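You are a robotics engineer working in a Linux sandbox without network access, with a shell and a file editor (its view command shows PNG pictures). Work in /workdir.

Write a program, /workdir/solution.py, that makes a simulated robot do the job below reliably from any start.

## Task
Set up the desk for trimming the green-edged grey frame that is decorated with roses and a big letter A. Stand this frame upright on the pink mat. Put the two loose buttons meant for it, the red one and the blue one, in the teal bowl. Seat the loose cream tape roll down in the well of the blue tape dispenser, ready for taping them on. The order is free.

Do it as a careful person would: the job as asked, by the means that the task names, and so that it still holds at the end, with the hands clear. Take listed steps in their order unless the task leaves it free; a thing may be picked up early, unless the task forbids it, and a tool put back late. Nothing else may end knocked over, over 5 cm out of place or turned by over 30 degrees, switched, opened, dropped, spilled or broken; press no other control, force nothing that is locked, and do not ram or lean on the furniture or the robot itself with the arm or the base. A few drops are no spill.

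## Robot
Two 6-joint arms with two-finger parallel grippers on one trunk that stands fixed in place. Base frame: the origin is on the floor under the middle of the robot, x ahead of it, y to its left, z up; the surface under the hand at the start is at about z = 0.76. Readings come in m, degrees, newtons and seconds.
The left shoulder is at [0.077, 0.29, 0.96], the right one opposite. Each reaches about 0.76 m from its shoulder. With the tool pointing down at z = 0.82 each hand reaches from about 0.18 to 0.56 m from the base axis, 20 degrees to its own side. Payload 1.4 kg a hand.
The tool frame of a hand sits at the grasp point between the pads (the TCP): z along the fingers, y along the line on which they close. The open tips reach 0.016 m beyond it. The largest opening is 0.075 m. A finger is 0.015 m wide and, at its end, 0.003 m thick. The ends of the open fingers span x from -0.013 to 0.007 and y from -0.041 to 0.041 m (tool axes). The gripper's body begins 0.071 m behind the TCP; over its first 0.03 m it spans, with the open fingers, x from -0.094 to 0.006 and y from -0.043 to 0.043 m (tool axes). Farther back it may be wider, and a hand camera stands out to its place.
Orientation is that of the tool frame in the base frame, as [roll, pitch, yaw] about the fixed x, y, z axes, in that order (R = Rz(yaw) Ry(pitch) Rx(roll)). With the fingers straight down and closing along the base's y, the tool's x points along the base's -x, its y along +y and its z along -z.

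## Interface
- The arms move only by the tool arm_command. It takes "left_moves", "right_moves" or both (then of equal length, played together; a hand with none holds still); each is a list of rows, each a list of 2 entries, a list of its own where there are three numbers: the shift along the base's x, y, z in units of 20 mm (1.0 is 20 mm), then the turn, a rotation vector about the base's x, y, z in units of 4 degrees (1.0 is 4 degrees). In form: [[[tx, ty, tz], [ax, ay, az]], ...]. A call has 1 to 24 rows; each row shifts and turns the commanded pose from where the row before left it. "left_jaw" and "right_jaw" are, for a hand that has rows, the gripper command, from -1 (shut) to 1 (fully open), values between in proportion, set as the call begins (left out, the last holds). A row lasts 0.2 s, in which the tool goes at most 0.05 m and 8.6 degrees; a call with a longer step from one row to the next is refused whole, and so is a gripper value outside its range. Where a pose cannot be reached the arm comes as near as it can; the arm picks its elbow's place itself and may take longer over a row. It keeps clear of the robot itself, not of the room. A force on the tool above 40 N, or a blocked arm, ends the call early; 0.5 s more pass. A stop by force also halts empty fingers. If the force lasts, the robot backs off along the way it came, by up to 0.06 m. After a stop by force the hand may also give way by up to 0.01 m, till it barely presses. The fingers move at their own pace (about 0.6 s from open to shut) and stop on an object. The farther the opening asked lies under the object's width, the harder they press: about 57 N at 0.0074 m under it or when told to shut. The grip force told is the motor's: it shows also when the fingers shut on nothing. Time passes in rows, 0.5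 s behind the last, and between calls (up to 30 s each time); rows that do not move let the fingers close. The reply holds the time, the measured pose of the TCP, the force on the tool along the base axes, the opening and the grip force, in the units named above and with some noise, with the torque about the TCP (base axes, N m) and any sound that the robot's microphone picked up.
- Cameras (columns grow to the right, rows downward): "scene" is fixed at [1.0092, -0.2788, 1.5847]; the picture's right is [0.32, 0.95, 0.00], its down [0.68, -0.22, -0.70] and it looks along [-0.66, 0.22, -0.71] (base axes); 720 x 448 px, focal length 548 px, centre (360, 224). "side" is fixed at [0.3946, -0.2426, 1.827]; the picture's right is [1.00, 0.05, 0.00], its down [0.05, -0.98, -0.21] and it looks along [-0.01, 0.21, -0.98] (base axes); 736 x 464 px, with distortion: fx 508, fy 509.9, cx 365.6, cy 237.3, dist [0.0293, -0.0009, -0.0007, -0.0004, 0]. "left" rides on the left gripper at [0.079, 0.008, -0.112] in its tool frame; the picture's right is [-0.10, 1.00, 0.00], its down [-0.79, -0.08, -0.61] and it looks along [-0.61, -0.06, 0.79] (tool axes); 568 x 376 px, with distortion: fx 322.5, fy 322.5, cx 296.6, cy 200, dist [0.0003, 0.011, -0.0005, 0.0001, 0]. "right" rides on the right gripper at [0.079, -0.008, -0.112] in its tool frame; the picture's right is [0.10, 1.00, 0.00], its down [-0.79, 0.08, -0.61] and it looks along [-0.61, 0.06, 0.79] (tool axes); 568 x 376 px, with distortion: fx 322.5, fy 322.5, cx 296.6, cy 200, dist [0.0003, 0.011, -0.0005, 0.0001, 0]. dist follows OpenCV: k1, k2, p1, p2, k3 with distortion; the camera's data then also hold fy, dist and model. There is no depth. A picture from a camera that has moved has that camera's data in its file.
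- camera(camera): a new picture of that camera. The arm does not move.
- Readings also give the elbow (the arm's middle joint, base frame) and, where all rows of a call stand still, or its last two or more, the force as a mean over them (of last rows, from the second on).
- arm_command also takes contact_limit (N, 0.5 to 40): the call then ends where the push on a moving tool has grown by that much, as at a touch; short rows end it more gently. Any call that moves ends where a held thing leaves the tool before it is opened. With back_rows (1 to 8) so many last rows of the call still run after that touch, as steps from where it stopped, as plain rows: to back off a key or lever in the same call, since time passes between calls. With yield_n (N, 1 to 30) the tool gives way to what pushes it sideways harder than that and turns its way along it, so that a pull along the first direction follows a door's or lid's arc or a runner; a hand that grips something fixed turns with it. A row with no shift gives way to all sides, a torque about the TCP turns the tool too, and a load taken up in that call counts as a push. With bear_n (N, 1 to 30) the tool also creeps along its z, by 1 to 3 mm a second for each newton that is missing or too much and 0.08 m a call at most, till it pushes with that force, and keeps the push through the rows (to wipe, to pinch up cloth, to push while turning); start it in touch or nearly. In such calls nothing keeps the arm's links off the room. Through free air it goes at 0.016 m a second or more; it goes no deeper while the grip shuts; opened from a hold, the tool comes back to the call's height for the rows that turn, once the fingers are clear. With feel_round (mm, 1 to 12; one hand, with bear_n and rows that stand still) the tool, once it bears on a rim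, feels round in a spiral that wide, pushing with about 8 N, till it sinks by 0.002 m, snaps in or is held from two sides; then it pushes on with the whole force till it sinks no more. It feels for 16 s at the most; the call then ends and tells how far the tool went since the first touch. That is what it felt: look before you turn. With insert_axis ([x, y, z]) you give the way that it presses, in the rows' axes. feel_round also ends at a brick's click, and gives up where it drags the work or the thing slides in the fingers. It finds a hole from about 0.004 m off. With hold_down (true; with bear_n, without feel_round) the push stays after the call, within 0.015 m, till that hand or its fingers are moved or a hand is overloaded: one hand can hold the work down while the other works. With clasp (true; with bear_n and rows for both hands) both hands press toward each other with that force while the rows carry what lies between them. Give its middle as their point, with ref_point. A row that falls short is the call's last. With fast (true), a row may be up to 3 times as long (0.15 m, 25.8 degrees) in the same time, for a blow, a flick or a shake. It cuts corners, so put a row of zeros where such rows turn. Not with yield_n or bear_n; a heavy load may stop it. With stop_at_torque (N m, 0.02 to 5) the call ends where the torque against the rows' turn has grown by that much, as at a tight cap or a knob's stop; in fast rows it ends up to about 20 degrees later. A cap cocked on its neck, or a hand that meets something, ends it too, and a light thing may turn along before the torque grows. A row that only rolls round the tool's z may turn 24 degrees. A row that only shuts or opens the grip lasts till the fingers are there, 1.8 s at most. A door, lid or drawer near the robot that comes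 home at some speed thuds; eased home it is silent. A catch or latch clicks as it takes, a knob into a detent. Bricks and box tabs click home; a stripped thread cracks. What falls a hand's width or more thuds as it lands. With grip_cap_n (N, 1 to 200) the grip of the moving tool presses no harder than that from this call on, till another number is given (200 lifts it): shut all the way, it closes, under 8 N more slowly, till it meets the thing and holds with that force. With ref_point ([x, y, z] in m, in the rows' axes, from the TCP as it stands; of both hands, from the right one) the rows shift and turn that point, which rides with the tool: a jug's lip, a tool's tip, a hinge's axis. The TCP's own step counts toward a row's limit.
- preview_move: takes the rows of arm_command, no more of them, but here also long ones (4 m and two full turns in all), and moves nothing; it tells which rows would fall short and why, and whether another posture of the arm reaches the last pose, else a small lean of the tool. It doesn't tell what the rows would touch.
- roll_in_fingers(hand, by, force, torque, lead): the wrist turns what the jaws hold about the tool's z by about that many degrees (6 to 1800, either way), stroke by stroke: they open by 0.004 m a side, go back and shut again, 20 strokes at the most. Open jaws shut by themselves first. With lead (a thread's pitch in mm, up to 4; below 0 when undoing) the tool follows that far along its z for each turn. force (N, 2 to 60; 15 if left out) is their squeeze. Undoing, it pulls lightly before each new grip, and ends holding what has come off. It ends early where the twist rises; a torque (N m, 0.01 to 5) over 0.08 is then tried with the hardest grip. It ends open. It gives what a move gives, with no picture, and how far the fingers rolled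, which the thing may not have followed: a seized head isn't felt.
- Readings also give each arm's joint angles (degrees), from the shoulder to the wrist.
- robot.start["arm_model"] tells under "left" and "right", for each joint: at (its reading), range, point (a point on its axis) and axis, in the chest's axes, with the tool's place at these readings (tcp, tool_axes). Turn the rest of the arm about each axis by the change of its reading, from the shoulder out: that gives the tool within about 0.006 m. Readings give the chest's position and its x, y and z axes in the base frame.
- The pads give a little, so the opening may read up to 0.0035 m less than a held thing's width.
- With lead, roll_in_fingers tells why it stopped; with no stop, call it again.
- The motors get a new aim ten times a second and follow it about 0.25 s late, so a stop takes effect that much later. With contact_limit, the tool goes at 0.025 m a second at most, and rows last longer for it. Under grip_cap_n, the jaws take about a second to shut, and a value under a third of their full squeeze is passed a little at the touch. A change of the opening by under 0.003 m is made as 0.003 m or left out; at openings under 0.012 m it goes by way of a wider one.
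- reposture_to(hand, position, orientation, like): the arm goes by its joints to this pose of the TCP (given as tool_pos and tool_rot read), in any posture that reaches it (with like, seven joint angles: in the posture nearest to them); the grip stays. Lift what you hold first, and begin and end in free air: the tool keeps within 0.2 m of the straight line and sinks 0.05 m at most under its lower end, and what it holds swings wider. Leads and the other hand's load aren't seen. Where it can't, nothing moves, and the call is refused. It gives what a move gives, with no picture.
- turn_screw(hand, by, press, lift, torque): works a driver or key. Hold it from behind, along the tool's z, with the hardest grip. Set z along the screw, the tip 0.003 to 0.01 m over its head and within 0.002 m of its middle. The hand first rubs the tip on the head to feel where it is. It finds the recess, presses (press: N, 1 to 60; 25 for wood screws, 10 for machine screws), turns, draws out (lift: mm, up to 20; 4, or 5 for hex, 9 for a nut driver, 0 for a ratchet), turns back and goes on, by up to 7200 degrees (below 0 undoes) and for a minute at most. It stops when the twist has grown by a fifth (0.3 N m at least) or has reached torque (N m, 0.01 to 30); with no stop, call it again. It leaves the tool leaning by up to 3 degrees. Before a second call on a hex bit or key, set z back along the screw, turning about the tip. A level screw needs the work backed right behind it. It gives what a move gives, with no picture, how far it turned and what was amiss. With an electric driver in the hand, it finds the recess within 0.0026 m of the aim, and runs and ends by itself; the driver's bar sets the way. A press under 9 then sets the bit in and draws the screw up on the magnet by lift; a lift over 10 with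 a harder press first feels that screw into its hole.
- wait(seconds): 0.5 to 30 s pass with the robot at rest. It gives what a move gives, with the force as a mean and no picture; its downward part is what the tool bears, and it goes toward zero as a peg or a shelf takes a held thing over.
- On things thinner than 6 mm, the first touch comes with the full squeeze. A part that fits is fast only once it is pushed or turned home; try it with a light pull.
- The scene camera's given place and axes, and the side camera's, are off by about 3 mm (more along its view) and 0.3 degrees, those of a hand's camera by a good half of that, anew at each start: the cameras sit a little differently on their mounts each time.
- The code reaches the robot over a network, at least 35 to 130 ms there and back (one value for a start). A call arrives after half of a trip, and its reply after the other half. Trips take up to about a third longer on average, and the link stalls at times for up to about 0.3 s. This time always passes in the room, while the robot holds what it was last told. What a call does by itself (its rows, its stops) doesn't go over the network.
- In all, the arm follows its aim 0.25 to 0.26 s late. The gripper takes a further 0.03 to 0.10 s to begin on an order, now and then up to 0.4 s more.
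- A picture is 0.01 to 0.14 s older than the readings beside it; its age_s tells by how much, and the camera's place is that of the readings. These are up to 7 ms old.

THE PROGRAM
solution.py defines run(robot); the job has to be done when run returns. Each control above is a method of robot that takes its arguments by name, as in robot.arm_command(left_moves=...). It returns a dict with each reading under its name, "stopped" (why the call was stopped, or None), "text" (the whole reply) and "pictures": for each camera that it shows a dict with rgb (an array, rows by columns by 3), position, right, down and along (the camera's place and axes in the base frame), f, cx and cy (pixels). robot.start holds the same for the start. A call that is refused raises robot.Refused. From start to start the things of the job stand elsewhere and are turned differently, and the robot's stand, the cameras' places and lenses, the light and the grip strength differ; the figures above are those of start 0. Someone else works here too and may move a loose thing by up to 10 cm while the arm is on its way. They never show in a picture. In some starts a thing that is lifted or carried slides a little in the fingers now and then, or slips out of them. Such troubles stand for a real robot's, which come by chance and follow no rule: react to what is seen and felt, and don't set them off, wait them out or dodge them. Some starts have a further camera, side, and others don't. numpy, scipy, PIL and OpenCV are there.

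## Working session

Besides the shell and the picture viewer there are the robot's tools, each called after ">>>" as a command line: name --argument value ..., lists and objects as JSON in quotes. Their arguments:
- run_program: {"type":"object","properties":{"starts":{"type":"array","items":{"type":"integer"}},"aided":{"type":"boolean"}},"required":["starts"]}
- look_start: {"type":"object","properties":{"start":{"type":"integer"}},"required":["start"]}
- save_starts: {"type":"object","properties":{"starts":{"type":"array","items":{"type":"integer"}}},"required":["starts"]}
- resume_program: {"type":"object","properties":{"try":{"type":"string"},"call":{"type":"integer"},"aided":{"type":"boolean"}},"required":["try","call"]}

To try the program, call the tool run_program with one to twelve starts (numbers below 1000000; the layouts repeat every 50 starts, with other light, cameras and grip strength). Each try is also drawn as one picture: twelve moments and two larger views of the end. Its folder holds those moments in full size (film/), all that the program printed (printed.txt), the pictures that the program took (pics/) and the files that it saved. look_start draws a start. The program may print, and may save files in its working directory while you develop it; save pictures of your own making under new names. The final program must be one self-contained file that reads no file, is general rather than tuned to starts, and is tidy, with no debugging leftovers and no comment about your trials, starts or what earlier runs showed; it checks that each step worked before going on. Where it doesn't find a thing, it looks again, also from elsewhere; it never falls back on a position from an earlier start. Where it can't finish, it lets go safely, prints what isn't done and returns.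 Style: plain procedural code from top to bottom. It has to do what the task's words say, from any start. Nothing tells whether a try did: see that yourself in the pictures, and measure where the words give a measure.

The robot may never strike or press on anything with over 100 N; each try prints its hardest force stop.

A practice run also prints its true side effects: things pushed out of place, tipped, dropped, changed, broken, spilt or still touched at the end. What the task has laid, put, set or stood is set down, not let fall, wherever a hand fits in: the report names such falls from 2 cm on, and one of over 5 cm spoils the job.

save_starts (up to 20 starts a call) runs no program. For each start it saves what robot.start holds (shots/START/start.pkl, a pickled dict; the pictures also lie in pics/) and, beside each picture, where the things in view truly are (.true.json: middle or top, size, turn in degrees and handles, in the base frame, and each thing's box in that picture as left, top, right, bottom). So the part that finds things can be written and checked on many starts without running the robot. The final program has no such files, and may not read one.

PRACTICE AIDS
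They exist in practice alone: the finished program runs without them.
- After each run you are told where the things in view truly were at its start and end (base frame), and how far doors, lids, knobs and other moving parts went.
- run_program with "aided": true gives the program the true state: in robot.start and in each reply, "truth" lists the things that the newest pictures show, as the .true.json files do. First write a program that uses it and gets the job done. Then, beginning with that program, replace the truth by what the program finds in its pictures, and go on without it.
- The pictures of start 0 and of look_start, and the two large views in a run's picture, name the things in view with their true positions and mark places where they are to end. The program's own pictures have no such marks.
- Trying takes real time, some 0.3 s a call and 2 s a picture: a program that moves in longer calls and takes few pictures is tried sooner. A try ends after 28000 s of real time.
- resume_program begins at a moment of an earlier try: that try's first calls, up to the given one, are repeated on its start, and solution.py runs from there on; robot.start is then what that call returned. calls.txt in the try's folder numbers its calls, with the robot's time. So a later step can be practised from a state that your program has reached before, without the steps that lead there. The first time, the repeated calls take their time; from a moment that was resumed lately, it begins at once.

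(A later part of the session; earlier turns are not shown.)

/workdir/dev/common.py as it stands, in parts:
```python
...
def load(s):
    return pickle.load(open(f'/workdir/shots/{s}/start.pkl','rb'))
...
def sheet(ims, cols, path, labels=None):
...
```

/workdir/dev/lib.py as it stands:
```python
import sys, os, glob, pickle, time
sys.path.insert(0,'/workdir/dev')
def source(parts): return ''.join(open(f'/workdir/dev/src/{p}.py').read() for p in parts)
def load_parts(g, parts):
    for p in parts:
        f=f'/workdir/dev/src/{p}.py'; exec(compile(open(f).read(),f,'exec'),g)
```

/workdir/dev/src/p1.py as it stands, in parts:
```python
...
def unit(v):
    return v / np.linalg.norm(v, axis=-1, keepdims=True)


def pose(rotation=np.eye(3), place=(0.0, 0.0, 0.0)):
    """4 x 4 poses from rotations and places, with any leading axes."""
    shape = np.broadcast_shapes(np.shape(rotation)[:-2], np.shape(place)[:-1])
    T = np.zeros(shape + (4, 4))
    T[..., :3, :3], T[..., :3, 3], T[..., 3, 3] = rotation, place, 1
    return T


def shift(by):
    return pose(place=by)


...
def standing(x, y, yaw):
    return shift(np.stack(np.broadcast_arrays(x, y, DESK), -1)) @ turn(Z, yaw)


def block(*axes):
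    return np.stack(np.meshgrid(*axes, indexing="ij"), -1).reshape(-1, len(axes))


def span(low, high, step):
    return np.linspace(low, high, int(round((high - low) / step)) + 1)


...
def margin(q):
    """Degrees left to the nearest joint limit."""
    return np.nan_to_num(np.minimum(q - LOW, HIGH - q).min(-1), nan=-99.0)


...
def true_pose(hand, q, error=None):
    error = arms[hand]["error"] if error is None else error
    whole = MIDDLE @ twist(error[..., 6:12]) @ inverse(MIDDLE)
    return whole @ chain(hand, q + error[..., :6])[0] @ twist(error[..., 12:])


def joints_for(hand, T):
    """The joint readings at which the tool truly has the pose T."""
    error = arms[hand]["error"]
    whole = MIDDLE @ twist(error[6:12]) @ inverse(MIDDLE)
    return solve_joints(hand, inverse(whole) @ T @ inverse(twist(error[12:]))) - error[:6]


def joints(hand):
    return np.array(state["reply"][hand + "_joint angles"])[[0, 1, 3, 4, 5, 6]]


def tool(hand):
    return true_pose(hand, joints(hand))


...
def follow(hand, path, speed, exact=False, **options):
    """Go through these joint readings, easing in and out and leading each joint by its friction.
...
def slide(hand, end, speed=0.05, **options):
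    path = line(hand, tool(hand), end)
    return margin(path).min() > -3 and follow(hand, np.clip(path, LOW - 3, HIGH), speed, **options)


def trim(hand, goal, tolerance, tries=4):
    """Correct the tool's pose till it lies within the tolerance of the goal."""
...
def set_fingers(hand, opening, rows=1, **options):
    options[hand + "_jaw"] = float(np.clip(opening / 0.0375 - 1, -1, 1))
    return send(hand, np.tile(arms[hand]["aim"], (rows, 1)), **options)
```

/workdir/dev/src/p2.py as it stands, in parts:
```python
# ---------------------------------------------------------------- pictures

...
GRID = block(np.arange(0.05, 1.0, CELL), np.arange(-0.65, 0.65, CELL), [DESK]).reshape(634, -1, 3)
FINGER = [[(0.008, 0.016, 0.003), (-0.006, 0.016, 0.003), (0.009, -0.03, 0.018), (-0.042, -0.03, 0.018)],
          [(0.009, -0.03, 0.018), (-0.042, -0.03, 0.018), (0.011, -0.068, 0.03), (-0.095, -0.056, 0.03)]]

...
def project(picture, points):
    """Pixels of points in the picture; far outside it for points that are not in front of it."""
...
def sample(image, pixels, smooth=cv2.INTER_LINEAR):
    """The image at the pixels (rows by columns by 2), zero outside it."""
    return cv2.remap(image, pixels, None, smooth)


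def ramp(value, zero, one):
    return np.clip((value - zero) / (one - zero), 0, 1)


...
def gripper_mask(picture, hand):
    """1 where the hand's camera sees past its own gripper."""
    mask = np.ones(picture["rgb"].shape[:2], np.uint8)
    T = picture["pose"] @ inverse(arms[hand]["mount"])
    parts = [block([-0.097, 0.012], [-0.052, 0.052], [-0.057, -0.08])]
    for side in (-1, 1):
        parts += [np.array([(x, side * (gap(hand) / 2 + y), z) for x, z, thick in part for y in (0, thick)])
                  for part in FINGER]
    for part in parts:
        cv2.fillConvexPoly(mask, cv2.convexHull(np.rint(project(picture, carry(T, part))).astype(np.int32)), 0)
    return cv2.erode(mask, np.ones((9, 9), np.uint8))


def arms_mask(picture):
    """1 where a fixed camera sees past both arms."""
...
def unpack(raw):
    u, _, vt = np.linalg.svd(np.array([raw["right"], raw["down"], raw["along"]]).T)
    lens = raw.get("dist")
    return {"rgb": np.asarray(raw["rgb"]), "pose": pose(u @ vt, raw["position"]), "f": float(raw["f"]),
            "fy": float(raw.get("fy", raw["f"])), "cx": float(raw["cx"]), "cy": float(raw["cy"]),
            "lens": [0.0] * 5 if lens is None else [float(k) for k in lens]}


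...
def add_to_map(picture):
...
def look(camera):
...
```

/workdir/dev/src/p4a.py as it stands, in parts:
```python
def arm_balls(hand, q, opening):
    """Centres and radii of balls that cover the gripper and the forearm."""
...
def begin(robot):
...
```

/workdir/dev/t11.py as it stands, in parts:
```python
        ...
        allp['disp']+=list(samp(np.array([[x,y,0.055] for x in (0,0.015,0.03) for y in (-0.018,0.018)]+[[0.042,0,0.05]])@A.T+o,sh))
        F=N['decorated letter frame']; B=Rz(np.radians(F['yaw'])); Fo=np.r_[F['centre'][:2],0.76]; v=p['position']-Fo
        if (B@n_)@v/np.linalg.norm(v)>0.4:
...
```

View /workdir/tmp/s.png

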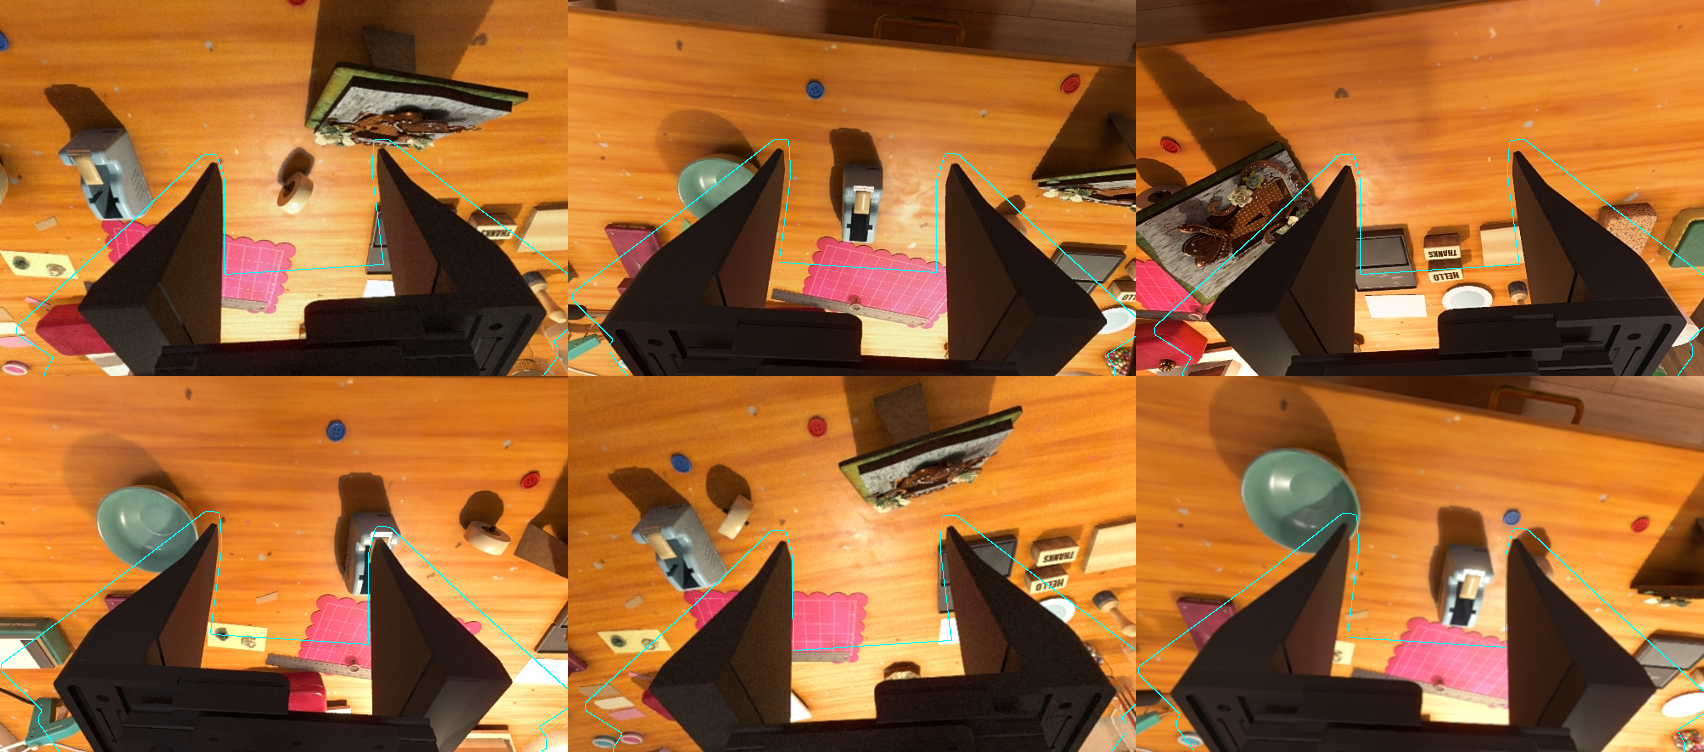

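```bash
cd /workdir/dev; python3 - <<'EOF'
s=open('src/p2.py').read()
s=s.replace("""FINGER = [[(0.008, 0.016, 0.003), (-0.006, 0.016, 0.003), (0.009, -0.03, 0.018), (-0.042, -0.03, 0.018)],
          [(0.009, -0.03, 0.018), (-0.042, -0.03, 0.018), (0.011, -0.068, 0.03), (-0.095, -0.056, 0.03)]]""",
"""FINGER = [[(0.007, 0.015, 0.003), (-0.004, 0.015, 0.003), (0.009, -0.03, 0.016), (-0.038, -0.03, 0.014)],
          [(0.009, -0.03, 0.016), (-0.038, -0.03, 0.014), (0.011, -0.072, 0.03), (-0.09, -0.066, 0.026)]]""")
s=s.replace("block([-0.097, 0.012], [-0.052, 0.052], [-0.057, -0.08])","block([-0.094, 0.012], [-0.052, 0.052], [-0.068, -0.085])")
open('src/p2.py','w').write(s)
EOF
cat > t20.py <<'EOF'
from lib import *; import common as C
load_parts(globals(),['p1','p2','p4a'])
import types
np.set_printoptions(precision=3,suppress=True,linewidth=200)
ims=[]
for s in (3,4,5):
    d=C.load(s); begin(types.SimpleNamespace(start=d))
    h=('left','right')[s%2]
    p=unpack(d['pictures'][h]); m=gripper_mask(p,h); im=p['rgb'].copy(); im[cv2.Canny(m*255,10,20)>0]=(0,255,255); ims.append(im)
p=unpack(d['pictures']['scene']); m=arms_mask(p); im=p['rgb'].copy(); im[cv2.Canny(m*255,10,20)>0]=(0,255,255); ims.append(im)
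C.sheet(ims,2,'/workdir/tmp/s.png')
h='left'; p=unpack(d['pictures'][h]); p['open']=gripper_mask(p,h)
q=rng.uniform([-30,-45,40,10,50,-110],[75,45,130,83,130,110],(60000,6)); c,r=arm_balls(h,q,0.075)
ok=((c[...,2]-r).min(1)>1.0)&((c[...,1]-r).min(1)>-0.08)&((c[...,0]+r).max(1)<0.48)&((c[...,0]-r).min(1)>-0.1)&((c[...,1]).max(1)<0.42)&(c[:,:30,2].max(1)<1.2); q=q[ok][:8000]; print(len(q))
G=block(span(0.18,0.78,0.03),span(-0.48,0.48,0.03),[DESK+0.02])[None]; W=np.where((G[0,:,0]<0.6),1,0.6); V=[]
for qq in q:
    p['pose']=true_pose(h,qq)@arms[h]['mount']; dd=G[0]-p['pose'][:3,3]; st=-unit(dd)[:,2]
    V.append(sample(p['open'],project(p,G))[0]*ramp(st,0.45,0.9))
V=np.array(V,np.float32).reshape(-1,21,33); V=(V+V[:,:,::-1]).reshape(len(q),-1)
bins=[np.nonzero((q[:,5]>a)&(q[:,5]<b))[0] for a,b in ((-120,-50),(-50,45),(45,120))]
f=lambda v:(1-np.exp(-v))@W/W.sum()
best=None
for t in range(10):
    I=[rng.choice(b) for b in bins]
    for it in range(4):
        for k in range(3): I[k]=bins[k][np.argmax(f(V[bins[k]]+V[[I[j] for j in range(3) if j!=k]].sum(0)))]
    sc=f(V[I].sum(0))
    if best is None or sc>best[0]: best=(sc,list(I))
print(best[0]); print(q[best[1]].round()); print((true_pose(h,q[best[1]])@arms[h]['mount'])[:,:3,3], true_pose(h,q[best[1]])[:,:3,3])
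for row in V[best[1]].sum(0).reshape(21,33): print(''.join(str(min(9,int(v*2+.5))) for v in row))
EOF
python3 t20.py
```

```text
2422
0.8011020760793427
[[ 36. -28. 109.  74. 117. -96.]
 [ 13. -29. 106.  80. 111. -48.]
 [-24. -10.  97.  75.  56. 108.]]
[[0.279 0.305 1.239]
 [0.165 0.389 1.193]
 [0.353 0.287 1.251]] [[0.304 0.263 1.11 ]
 [0.252 0.35  1.094]
 [0.376 0.3   1.116]]
022244422444651222156444224442220
222244422446665121566644224442222
222644422466665434566664224446222
224664422666644777446666224466422
246666424664445777544466424666642
246666644244455575554442446666642
466666662244445575544442266666664
266666666444444535444444666666662
446666666655444434444556666666644
446666666555555000555555666666644
144666555555553222355555555666441
113355555555532222235555555553311
111135555555543111345555555531111
111135555554534444435455555531111
113333555555534444435555555333311
333333355555333333333555553333333
233333334444333333333444433333332
222332333442223333322244333233222
222222223442222222222244322222222
222222222222222222222222222222222
222221222212222222222212222122222
```

View /workdir/tmp/s.png

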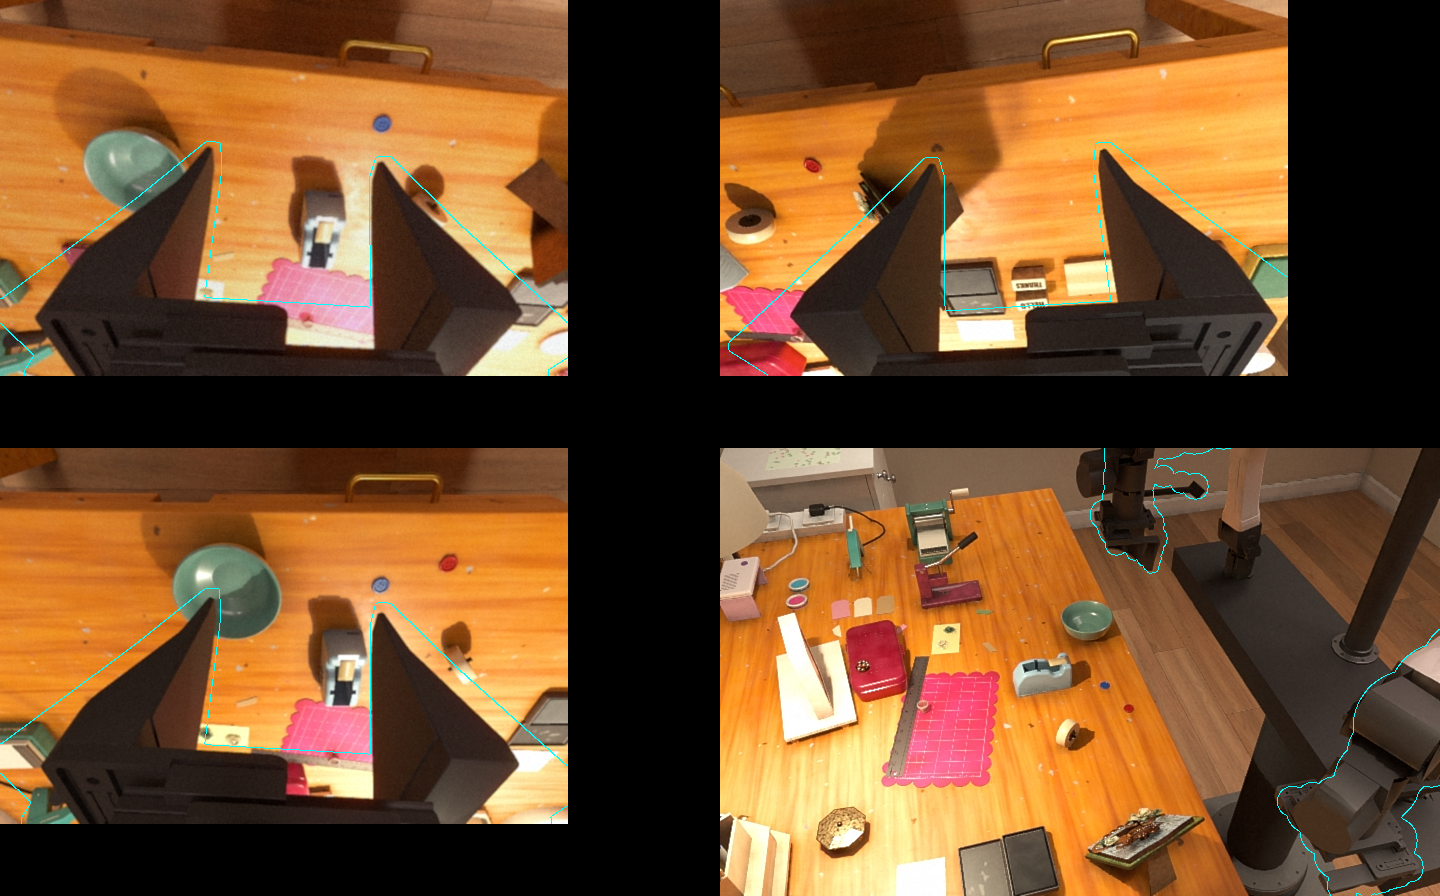

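```bash
cd /workdir/dev; df -h /workdir | tail -1; cat >> lib.py <<'EOF'
import numpy as np
np.set_printoptions(precision=3,suppress=True,linewidth=200)
class Rec:
    def __init__(s,robot): s.r=robot; s.start=robot.start; s.Refused=robot.Refused; s.log=[]; s.truth=robot.start.get('truth')
    def __getattr__(s,n):
        f=getattr(s.r,n)
        def call(**kw):
            rep=f(**kw); s.log.append((n,kw,rep))
            if rep.get('truth'): s.truth=rep['truth']
            if n!='camera':
                h='left' if 'left_moves' in kw else 'right'; o={k:v for k,v in kw.items() if not k.endswith('_moves')}
                say(f"  #{len(s.log)} t={rep['time']:.1f} {h[0]} n={len(kw.get(h+'_moves',[]))}",o or '',rep[h+'_tool_pos'],'F',rep[h+'_contact_force'],'gap',rep[h+'_finger_gap'],rep[h+'_grasp_force'],rep['stopped'] or '',[v for k,v in rep.items() if 'sound' in k or 'hear' in k] or '')
            return rep
        return call
    def dump(s): pickle.dump((s.start,s.log),open('log.pkl','wb'))
class Done(Exception): pass
class Replay:
    class Refused(Exception): pass
    def __init__(s,run):
        s.start,s.log=pickle.load(open(glob.glob(f'/workdir/runs/{run}/log.pkl')[0],'rb')); s.i=0; s.truth=s.start.get('truth')
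    def __getattr__(s,n):
        def call(**kw):
            if s.i>=len(s.log) or s.log[s.i][0]!=n: raise Done(s.i)
            s.i+=1; rep=s.log[s.i-1][2]
            if rep.get('truth'): s.truth=rep['truth']
            return rep
        return call
SAY=['say.txt']
def say(*a):
    if SAY[0] is None: print(*a)
    else:
        with open(SAY[0],'a') as f: print(*a,file=f)
EOF
cat > /workdir/solution.py <<'EOF'
import sys; sys.path.insert(0,'/workdir/dev')
from lib import *
load_parts(globals(),['p1','p2','p4a'])
SURVEY=[[-24,-10,97,75,56,108],[42,10,72,82,100,30],[36,-28,109,74,117,-96]]
def rep(p): say('pic',p['camera'],p.get('placed'),'q',round(p.get('quality',0),2),'a',round(p.get('area',0)*1e4),'chi',round(p.get('chi',0),1),p.get('miss',np.zeros(6))*[1e3,1e3,1e3,57,57,57])
def survey(robot):
    begin(robot)
    for h in SIDE: follow(h,[PARK],0.18)
    sc=look('scene'); add_to_map(sc)
    look('side')
    for h in SIDE:
        for q in SURVEY:
            follow(h,[q],0.18); t=time.process_time(); p=look(h); rep(p); say(time.process_time()-t)
            if p['placed']: add_to_map(p)
        follow(h,[PARK],0.18)
LEAN=np.radians(39); s_=np.array([0,np.sin(LEAN),np.cos(LEAN)]); n_=np.array([0,-np.cos(LEAN),np.sin(LEAN)])
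def pl(x,s,n): return np.array([0,-0.047,0])+x*X+s*s_+n*n_
def tru(name): return [t for t in state['robot'].truth if t['name']==name]
def frame_test():
    h='left'; look('scene'); F=tru('decorated letter frame')[0]; T0=standing(F['centre'][0],F['centre'][1],F['yaw']); best=None
    for th in range(-60,61,15):
        t=np.radians(th); z=-np.cos(t)*s_+np.sin(t)*X
        for x in ([-0.045,0.048] if abs(th)<=15 else [-0.047 if th>0 else 0.05]):
            for fl in (1,-1):
                G=T0@pose(np.column_stack([np.cross(fl*n_,z),fl*n_,z]),pl(x,0.152,0.0055))
                m=min(margin(joints_for(h,G)),margin(joints_for(h,G@shift(-0.06*Z))),margin(joints_for(h,shift(0.04*Z)@G)))
                c,r=arm_balls(h,np.nan_to_num(joints_for(h,G)),0.05)
                if (c[:,2]-r).min()>0.78 and (best is None or m>best[0]): best=(m,G,th,x,fl)
    say(best[0],best[2:]); G=best[1]
    if best[0]<3: return
    q=joints_for(h,G@shift(-0.06*Z)); mid=q.copy(); mid[1]-=30
    follow(h,[mid],0.18); follow(h,[q],0.1); rep(look(h)); look('side'); F2=tru('decorated letter frame')[0]; say(F,F2)
    if np.hypot(*(np.array(F['centre'])-F2['centre'])[:2])>0.005: return
    set_fingers(h,0.055); slide(h,G); trim(h,G,0.003); rep(look(h)); look('side'); look('scene')
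    set_fingers(h,0,2); G=tool(h); rep(look(h)); look('side'); say(tru('decorated letter frame'),tru('frame strut'))
    slide(h,shift(0.04*Z)@G); rep(look(h)); look('side'); look('scene'); say(tru('decorated letter frame'),tru('frame strut'))
    q=joints(h); follow(h,[q+[15,0,0,0,0,0]],0.1); follow(h,[q],0.1); look('side'); say(tru('decorated letter frame'),tru('frame strut'))
    slide(h,shift(-0.003*Z)@G,0.03); look('side'); look('scene'); say(tru('decorated letter frame'),tru('frame strut'))
    set_fingers(h,0.055,2); slide(h,G@shift(-0.06*Z)); look('side'); say(tru('decorated letter frame'),tru('frame strut'))
def run(robot):
    robot=Rec(robot)
    try:
        survey(robot); frame_test()
    finally: robot.dump()
EOF
```

```text
/dev/vda        252G  2.0G   80G   3% /
```

>>> run_program --starts '[0,1,2]' --aided true

```text
start 0: the program ran to its end; ended at 68 s after 27 calls; force stops 0; side effects: none; picture: runs/007_start0/film.png
truly, at the start (base frame, m): decorated letter frame middle [0.359, 0.203, 0.829], turned 79.0 degrees; pink craft mat middle [0.658, -0.05, 0.761], turned -103.0 degrees; button middle [0.264, 0.121, 0.762], turned -127.0 degrees; bead bowl middle [0.431, -0.289, 0.783], turned -86.0 degrees; button middle [0.296, -0.176, 0.762], turned 26.0 degrees; tape roll middle [0.475, 0.113, 0.785], turned 49.0 degrees; tape dispenser well top [0.457, -0.11, 0.77], turned -90.0 degrees; frame strut middle [0.312, 0.208, 0.8], turned to 59.5 degrees (shut 0.0, open 60.0); tape strip middle [0.415, -0.11, 0.816], turned -90.0 degrees; tape dispenser middle [0.45, -0.11, 0.788], turned -90.0 degrees; ink pad middle [0.59, 0.28, 0.768], turned -90.0 degrees; middle desk drawer middle [0.431, -0.05, 0.653], slid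 to 0.0 (shut 0.0, open 0.32); chipboard scrap middle [0.54, -0.251, 0.761], turned -65.0 degrees; rubber stamp middle [0.55, 0.39, 0.774], turned -90.0 degrees
truly, at the end (base frame, m): decorated letter frame middle [0.439, 0.263, 0.828], turned 80.0 degrees; pink craft mat middle [0.658, -0.05, 0.761], turned -103.0 degrees; button middle [0.264, 0.121, 0.762], turned -127.0 degrees; bead bowl middle [0.431, -0.289, 0.783], turned -86.0 degrees; button middle [0.296, -0.176, 0.762], turned 26.0 degrees; tape roll middle [0.475, 0.113, 0.785], turned 49.0 degrees; tape dispenser well top [0.457, -0.11, 0.77], turned -90.0 degrees; frame strut middle [0.392, 0.267, 0.8], turned to 59.9 degrees (shut 0.0, open 60.0); tape strip middle [0.415, -0.11, 0.816], turned -90.0 degrees; tape dispenser middle [0.45, -0.11, 0.788], turned -90.0 degrees; ink pad middle [0.59, 0.28, 0.768], turned -90.0 degrees; middle desk drawer middle [0.431, -0.05, 0.653], slid to 0.0 (shut 0.0, open 0.32); rubber stamp middle [0.55, 0.39, 0.774], turned -90.0 degrees; hole press lever middle [0.566, -0.46, 0.895], turned to -0.0 degrees (shut 0.0, open 30.0); rubber stamp middle [0.605, 0.39, 0.774], turned -85.0 degrees
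truly, parts that move: frame strut turns from 0 (shut) to 60 (open) degrees: 59.5 at the start, 59.5 to 59.9 on the way, 59.9 at the end; middle desk drawer slides from 0 (shut) to 320 (open) mm: 0 at the start, 0 to 0 on the way, 0 at the end; hole press lever turns from 0 (shut) to 30 (open) degrees: -0 at the start, -0 to -0 on the way, -0 at the end; hole press pin slides from 0 (shut) to 22 (open) mm: -0 at the start, -0 to -0 on the way, -0 at the end

start 1: the program ran to its end; ended at 90 s after 48 calls; force stops 0; side effects: none; picture: runs/007_start1/film.png
truly, at the start (base frame, m): decorated letter frame middle [0.425, 0.215, 0.829], turned -179.0 degrees; pink craft mat middle [0.658, 0.0, 0.761], turned -103.0 degrees; button middle [0.348, 0.126, 0.762], turned -154.0 degrees; bead bowl middle [0.402, -0.335, 0.783], turned 166.0 degrees; button middle [0.295, -0.116, 0.762], turned -7.0 degrees; tape roll middle [0.414, 0.086, 0.785], turned -14.0 degrees; tape dispenser well top [0.457, -0.06, 0.77], turned -90.0 degrees; tape strip middle [0.415, -0.06, 0.816], turned -90.0 degrees; tape dispenser middle [0.45, -0.06, 0.788], turned -90.0 degrees; rubber stamp middle [0.55, 0.44, 0.774], turned -90.0 degrees; chipboard scrap middle [0.54, -0.201, 0.761], turned -65.0 degrees; frame strut middle [0.43, 0.167, 0.8], turned to 59.5 degrees (shut 0.0, open 60.0); wooden plaque middle [0.565, 0.56, 0.766], turned -87.0 degrees; hole press lever middle [0.566, -0.41, 0.895], turned to -0.0 degrees (shut 0.0, open 30.0); chipboard scrap middle [0.532, -0.329, 0.761], turned -20.0 degrees; ink pad middle [0.59, 0.33, 0.768], turned -90.0 degrees
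truly, at the end (base frame, m): decorated letter frame middle [0.421, 0.214, 0.828], turned -178.0 degrees; pink craft mat middle [0.658, 0.0, 0.761], turned -103.0 degrees; button middle [0.348, 0.126, 0.762], turned -154.0 degrees; bead bowl middle [0.402, -0.335, 0.783], turned 166.0 degrees; button middle [0.295, -0.116, 0.762], turned -7.0 degrees; tape roll middle [0.397, -0.006, 0.786], turned -9.0 degrees; tape dispenser well top [0.457, -0.06, 0.77], turned -90.0 degrees; frame strut middle [0.427, 0.166, 0.8], turned to 59.9 degrees (shut 0.0, open 60.0); tape strip middle [0.415, -0.06, 0.816], turned -90.0 degrees; tape dispenser middle [0.45, -0.06, 0.788], turned -90.0 degrees; ink pad middle [0.59, 0.33, 0.768], turned -90.0 degrees; rubber stamp middle [0.55, 0.44, 0.774], turned -90.0 degrees; hole press lever middle [0.566, -0.41, 0.895], turned to -0.0 degrees (shut 0.0, open 30.0); rubber stamp middle [0.605, 0.44, 0.774], turned -85.0 degrees; chipboard scrap middle [0.54, -0.201, 0.761], turned -65.0 degrees; sequin pot lid middle [0.693, -0.048, 0.778], turned -90.0 degrees
truly, parts that move: frame strut turns from 0 (shut) to 60 (open) degrees: 59.5 at the start, 59.4 to 59.9 on the way, 59.9 at the end; hole press lever turns from 0 (shut) to 30 (open) degrees: -0 at the start, -0 to -0 on the way, -0 at the end; middle desk drawer slides from 0 (shut) to 320 (open) mm: 0 at the start, 0 to 0 on the way, 0 at the end; embosser crank turns from 0 (shut) to 720 (open) degrees: 0 at the start, 0 to 0 on the way, 0 at the end; hole press pin slides from 0 (shut) to 22 (open) mm: -0 at the start, -0 to -0 on the way, -0 at the end

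start 2: the program ran to its end; ended at 88 s after 48 calls; force stops 0; side effects: none; picture: runs/007_start2/film.png
truly, at the start (base frame, m): decorated letter frame middle [0.373, 0.296, 0.829], turned 98.0 degrees; pink craft mat middle [0.658, 0.05, 0.761], turned -103.0 degrees; button middle [0.333, 0.194, 0.762], turned -176.0 degrees; bead bowl middle [0.343, -0.201, 0.783], turned -89.0 degrees; button middle [0.346, 0.032, 0.762], turned 117.0 degrees; tape roll middle [0.41, 0.075, 0.785], turned 41.0 degrees; tape dispenser well top [0.457, -0.01, 0.77], turned -90.0 degrees; frame strut middle [0.327, 0.285, 0.8], turned to 59.5 degrees (shut 0.0, open 60.0); tape strip middle [0.415, -0.01, 0.816], turned -90.0 degrees; tape dispenser middle [0.45, -0.01, 0.788], turned -90.0 degrees; chipboard scrap middle [0.54, -0.151, 0.761], turned -65.0 degrees; ink pad middle [0.59, 0.38, 0.768], turned -90.0 degrees; middle desk drawer middle [0.431, 0.05, 0.653], slid to 0.0 (shut 0.0, open 0.32); chipboard scrap middle [0.532, -0.279, 0.761], turned -20.0 degrees; rubber stamp middle [0.55, 0.49, 0.774], turned -90.0 degrees; hole press lever middle [0.566, -0.36, 0.895], turned to -0.0 degrees (shut 0.0, open 30.0)
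truly, at the end (base frame, m): decorated letter frame middle [0.373, 0.296, 0.828], turned 97.0 degrees; pink craft mat middle [0.658, 0.05, 0.761], turned -103.0 degrees; button middle [0.333, 0.194, 0.762], turned -176.0 degrees; bead bowl middle [0.343, -0.201, 0.783], turned -89.0 degrees; button middle [0.346, 0.032, 0.762], turned 117.0 degrees; tape roll middle [0.41, 0.075, 0.785], turned 41.0 degrees; tape dispenser well top [0.457, -0.01, 0.77], turned -90.0 degrees; frame strut middle [0.326, 0.286, 0.8], turned to 59.9 degrees (shut 0.0, open 60.0); tape strip middle [0.415, -0.01, 0.816], turned -90.0 degrees; tape dispenser middle [0.45, -0.01, 0.788], turned -90.0 degrees; ink pad middle [0.59, 0.38, 0.768], turned -90.0 degrees; middle desk drawer middle [0.431, 0.05, 0.653], slid to 0.0 (shut 0.0, open 0.32); rubber stamp middle [0.55, 0.49, 0.774], turned -90.0 degrees; rubber stamp middle [0.605, 0.49, 0.774], turned -85.0 degrees; embosser crank middle [0.543, -0.64, 0.872], turned to 0.0 degrees (shut 0.0, open 720.0); hole press lever middle [0.566, -0.36, 0.895], turned to -0.0 degrees (shut 0.0, open 30.0)
truly, parts that move: frame strut turns from 0 (shut) to 60 (open) degrees: 59.5 at the start, 59.5 to 59.9 on the way, 59.9 at the end; middle desk drawer slides from 0 (shut) to 320 (open) mm: 0 at the start, 0 to 0 on the way, 0 at the end; hole press lever turns from 0 (shut) to 30 (open) degrees: -0 at the start, -0 to -0 on the way, -0 at the end; embosser crank turns from 0 (shut) to 720 (open) degrees: 0 at the start, 0 to 0 on the way, 0 at the end; hole press pin slides from 0 (shut) to 22 (open) mm: -0 at the start, -0 to -0 on the way, -0 at the end
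```

```bash
cd /workdir; for s in 0 1 2; do echo == $s; grep -v '^  #' runs/007_start$s/say.txt | sed -E "s/'(name|size|foot_top_z|handles|moves|axis|pivot|shut_open|box)': (\[\[[^]]*\]\]|\[[^]]*\]|'[^']*'),? ?//g" | paste -sd' ' | sed 's/ pic/\npic/g' | cut -c1-420; done; grep '^  #' runs/007_start1/say.txt | tail -14
```

```text
== 0
pic left True q 0.71 a 1267 chi 3.5 [ 6.184  7.205  3.726 -2.104  1.539  3.653] 0.57402516
pic left True q 0.72 a 1556 chi 4.0 [-6.181 -5.499 -2.089  0.207 -1.167  0.227] 0.55734295
pic left True q 0.8 a 1948 chi 3.0 [-0.085 -2.882 -1.033  0.159 -0.231 -0.242] 0.5097538200000002
pic right True q 0.91 a 1401 chi 0.5 [ 5.468 -5.112 -1.285  1.33   0.741 -0.494] 0.5763965500000001
pic right True q 0.76 a 2139 chi 4.1 [ 1.835 -5.071 -2.502 -0.698 -0.106  0.114] 0.6042710400000004
pic right True q 0.89 a 2395 chi 5.4 [-2.266  1.677 -1.328  0.176 -0.397  0.465] 0.52685535 33.47954130782074 (30, -0.047, 1)
pic left True q 0.64 a 826 chi 1.1 [ 0.369 -1.029  1.406  0.052 -0.25  -0.064] {'centre': [0.359, 0.203, 0.829], 'yaw': 79.0, 'tilt': 2, } {'centre': [0.439, 0.263, 0.828], 'yaw': 80.0, 'tilt': 2, }
== 1
pic left True q 0.71 a 1227 chi 1.2 [-9.962  0.284  6.963 -0.561 -2.277 -1.156] 0.5750749099999999
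pic left True q 0.7 a 1631 chi 3.5 [ 1.102 -3.044 -2.093  1.217  0.415 -0.319] 0.5799307300000001
pic left True q 0.75 a 2048 chi 2.0 [ 0.815 -1.715  0.537  0.109 -0.22  -0.289] 0.5208157399999997
pic right True q 0.84 a 1345 chi 5.3 [  6.661 -16.429   7.227   3.113   2.523  -3.744] 0.5834644
pic right True q 0.66 a 1876 chi 4.5 [-9.493  5.002 -3.62   0.38  -0.989 -0.314] 0.5884888799999999
pic right True q 0.79 a 1815 chi 1.2 [-0.529 -1.374 -2.102  0.195 -0.138  0.186] 0.47707416000000036 30.457944359282664 (-45, 0.05, 1)
pic left True q 0.47 a 388 chi 2.5 [-1.588  3.253 -2.04   0.014 -0.    -0.327] {'centre': [0.425, 0.215, 0.829], 'yaw': -179.0, 'tilt': 2, } {'centre': [0.425, 0.215, 0.829], 'yaw': -179.0, 'tilt': 2, }
pic left True q 0.39 a 318 chi 13.7 [-2.614 -3.131  5.766  0.505  0.687  0.371]
pic left True q 0.49 a 460 chi 8.2 [ 2.601  1.594  0.287 -0.067  0.254 -0.301] [{'centre': [0.425, 0.213, 0.828], 'yaw': -178.0, 'tilt': 2, }] [{'centre': [0.431, 0.166, 0.8], 'now': 59.9, }]
pic left True q 0.57 a 607 chi 3.0 [ 1.559  1.007 -1.074 -0.032  0.115  0.052] [{'centre': [0.418, 0.213, 0.861], 'yaw': -178.0, 'tilt': 3, }] [{'centre': [0.424, 0.165, 0.833], 'now': 59.9, }] [{'centre': [0.416, 0.209, 0.855], 'yaw': -178.0, 'tilt': 4, }] [{'centre': [0.42, 0.161, 0.827], 'now': 59.4, }] [{'centre': [0.421, 0.214, 0.829], 'yaw': -178.0, 'tilt': 2, }] [{'centre': [0.427, 0.166, 0.8], 'now': 59.9, }]
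== 2
pic left True q 0.68 a 1580 chi 5.8 [-12.129 -17.578  -1.968   4.909  -3.219  -1.788] 0.5896884000000001
pic left True q 0.72 a 1513 chi 1.8 [-2.877 -7.349 -2.951 -0.304 -0.318 -0.107] 0.55393885
pic left True q 0.65 a 1930 chi 3.1 [ 0.339 -2.907  1.179 -0.017  0.008 -0.335] 0.52181638
pic right True q 0.79 a 1186 chi 4.9 [-14.746  -5.483   0.496  -1.265  -3.875   2.283] 0.5642882390000001
pic right True q 0.73 a 1935 chi 4.9 [ 3.484  5.25  -2.518 -1.529  0.667  0.252] 0.6040155999999999
pic right True q 0.84 a 1993 chi 3.3 [-1.951  1.977 -1.193 -0.292 -0.038  0.329] 0.5199378599999998 34.21975391219391 (15, -0.045, 1)
pic left True q 0.73 a 983 chi 1.9 [-1.173 -1.41   1.621  0.083  0.187 -0.113] {'centre': [0.373, 0.296, 0.829], 'yaw': 98.0, 'tilt': 2, } {'centre': [0.373, 0.296, 0.829], 'yaw': 98.0, 'tilt': 2, }
pic left True q 0.71 a 700 chi 3.2 [-1.474 -0.437  2.495  0.03   0.201 -0.054]
pic left True q 0.74 a 848 chi 3.7 [ 0.129 -1.231  0.184  0.306 -0.035 -0.047] [{'centre': [0.372, 0.295, 0.829], 'yaw': 97.0, 'tilt': 2, }] [{'centre': [0.325, 0.285, 0.8], 'now': 59.9, }]
pic left True q 0.73 a 997 chi 1.1 [-0.169 -0.775 -0.666  0.077  0.091  0.143] [{'centre': [0.367, 0.294, 0.86], 'yaw': 97.0, 'tilt': 4, }] [{'centre': [0.32, 0.283, 0.833], 'now': 59.9, }] [{'centre': [0.366, 0.288, 0.854], 'yaw': 97.0, 'tilt': 5, }] [{'centre': [0.318, 0.277, 0.828], 'now': 59.8, }] [{'centre': [0.373, 0.296, 0.829], 'yaw': 97.0, 'tilt': 2, }] [{'centre': [0.326, 0.286, 0.8], 'now': 59.9, }] [{'cen
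  #19 t=51.8 r n=23  [0.3039, -0.2653, 1.1104] F [0.9, 1.4, 2.3] gap 0.075 0.0  
  #21 t=58.0 r n=24  [0.2544, -0.4661, 1.1185] F [-0.3, 0.6, -0.7] gap 0.075 0.0  
  #22 t=60.0 r n=7  [0.2307, -0.5038, 1.1278] F [-1.4, 1.9, -4.4] gap 0.075 0.1  
  #24 t=63.9 l n=15  [0.3288, 0.1557, 1.0581] F [1.0, -2.7, 1.6] gap 0.075 0.1  
  #25 t=66.9 l n=12  [0.3357, 0.1449, 0.9131] F [-1.0, 2.1, -0.8] gap 0.075 0.0  
  #28 t=68.5 l n=1 {'left_jaw': 0.4666666666666668} [0.3361, 0.1448, 0.9131] F [-0.1, -0.2, -0.2] gap 0.055 0.0  
  #29 t=71.2 l n=10  [0.3788, 0.1713, 0.8844] F [-0.5, 0.9, 1.0] gap 0.055 0.0  
  #33 t=73.7 l n=2 {'left_jaw': -1.0} [0.3789, 0.1726, 0.8849] F [-2.2, 2.2, 2.5] gap 0.0212 58.1  
  #36 t=76.8 l n=9  [0.3732, 0.1721, 0.9196] F [0.8, -0.3, -4.2] gap 0.0212 57.4  
  #40 t=79.8 l n=8  [0.3276, 0.0946, 0.9197] F [1.3, -1.3, -2.4] gap 0.0212 57.6  
  #41 t=82.0 l n=8  [0.3725, 0.1704, 0.9146] F [-0.2, -1.7, -0.4] gap 0.0212 58.4  
  #43 t=84.9 l n=10  [0.3745, 0.1721, 0.885] F [-0.8, -0.4, 3.4] gap 0.0212 57.9  
  #46 t=86.9 l n=2 {'left_jaw': 0.4666666666666668} [0.3747, 0.1725, 0.8851] F [-0.6, 0.2, -0.7] gap 0.0552 0.1  
  #47 t=89.6 l n=10  [0.3343, 0.1415, 0.9187] F [0.7, 1.3, -0.9] gap 0.0552 0.1  
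```

View /workdir/runs/007_start1/film.png

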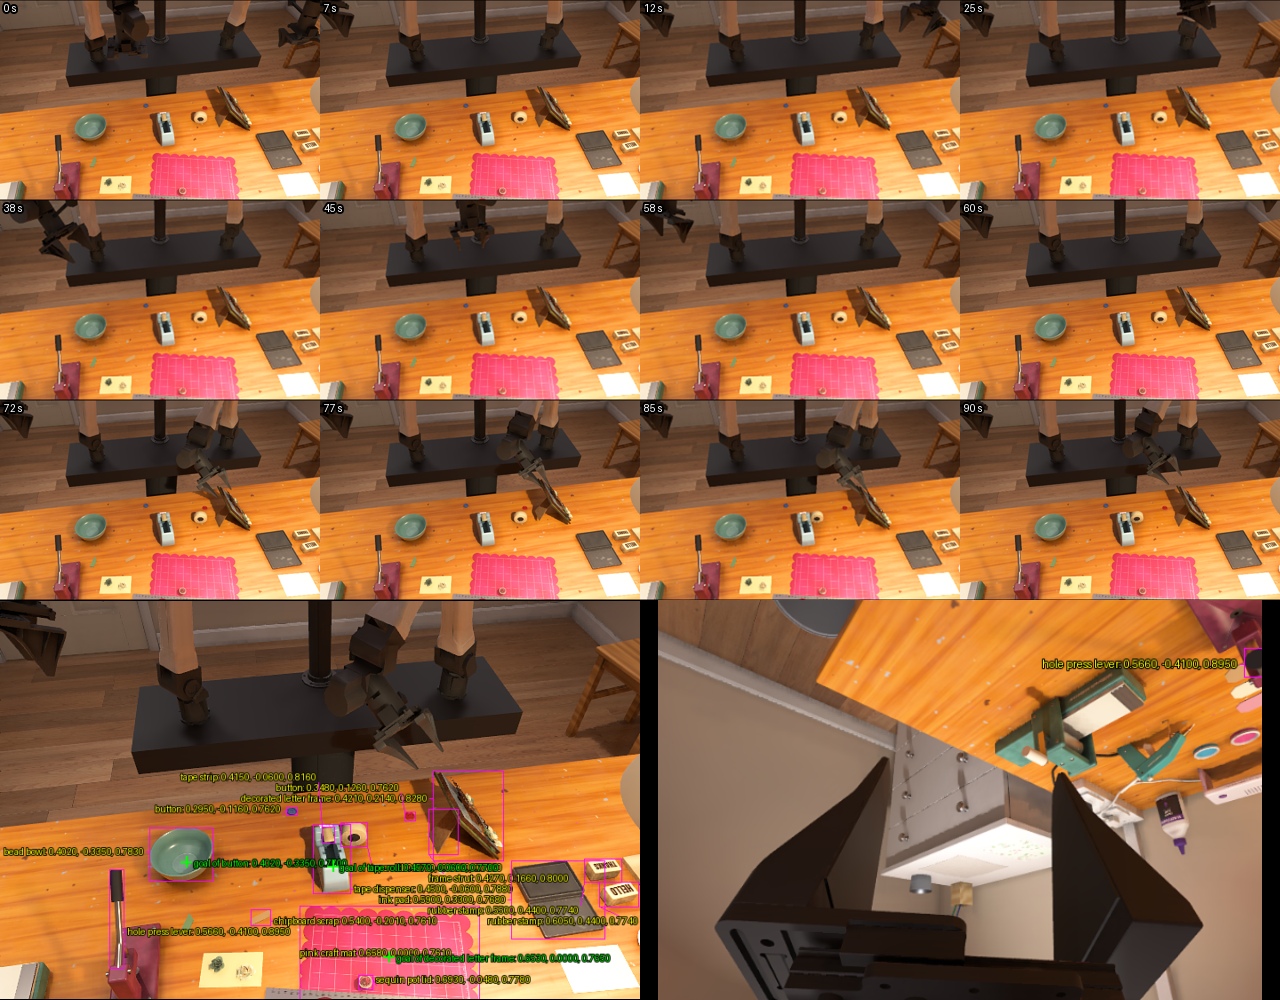

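```bash
cd /workdir; grep '^  #' runs/007_start2/say.txt | tail -9; ls runs/007_start2/pics | grep png | tr '\n' ' '; cd dev; python3 - <<'EOF'
from lib import *; import common as C
ims=[]
for s in (1,2):
    st,log=pickle.load(open(f'/workdir/runs/007_start{s}/log.pkl','rb'))
    P=[(i,r['pictures']['left']['rgb']) for i,(n,k,r) in enumerate(log) if n=='camera' and k['camera']=='left']
    ims+=[P[k][1] for k in (3,4,5)]
C.sheet(ims,3,'/workdir/tmp/s.png')
EOF
```

```text
  #28 t=68.6 l n=1 {'left_jaw': 0.4666666666666668} [0.3004, 0.2434, 0.9176] F [0.0, -1.5, 1.1] gap 0.0551 0.1  
  #29 t=71.2 l n=10  [0.3349, 0.2642, 0.8692] F [-0.3, -0.5, 2.6] gap 0.0551 0.0  
  #33 t=73.2 l n=2 {'left_jaw': -1.0} [0.3364, 0.2643, 0.87] F [-0.3, -1.6, 0.7] gap 0.0117 59.3  
  #36 t=75.8 l n=8  [0.3326, 0.2635, 0.9041] F [-0.8, -1.4, -4.4] gap 0.0117 58.5  
  #40 t=78.7 l n=8  [0.3096, 0.1928, 0.9008] F [-1.9, 3.2, -2.1] gap 0.0117 58.8  
  #41 t=80.9 l n=8  [0.3324, 0.2597, 0.8992] F [0.6, -1.6, -1.5] gap 0.0117 59.6  
  #43 t=83.6 l n=10  [0.337, 0.2643, 0.8696] F [-0.9, 0.7, 3.6] gap 0.0117 58.9  
  #46 t=85.2 l n=2 {'left_jaw': 0.4666666666666668} [0.3359, 0.2649, 0.8677] F [0.2, -0.1, 1.5] gap 0.0554 0.0  
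  #47 t=88.0 l n=11  [0.3027, 0.2446, 0.9171] F [0.8, 0.1, -3.0] gap 0.0554 0.1  
000_left.png 000_right.png 000_scene.png 000_side.png 004_scene.png 005_side.png 007_left.png 011_left.png 014_left.png 020_right.png 024_right.png 027_right.png 031_scene.png 035_left.png 036_side.png 039_left.png 040_side.png 041_scene.png 043_left.png 044_side.png 046_left.png 047_side.png 048_scene.png 051_side.png 054_side.png 055_scene.png 058_side.png 
```

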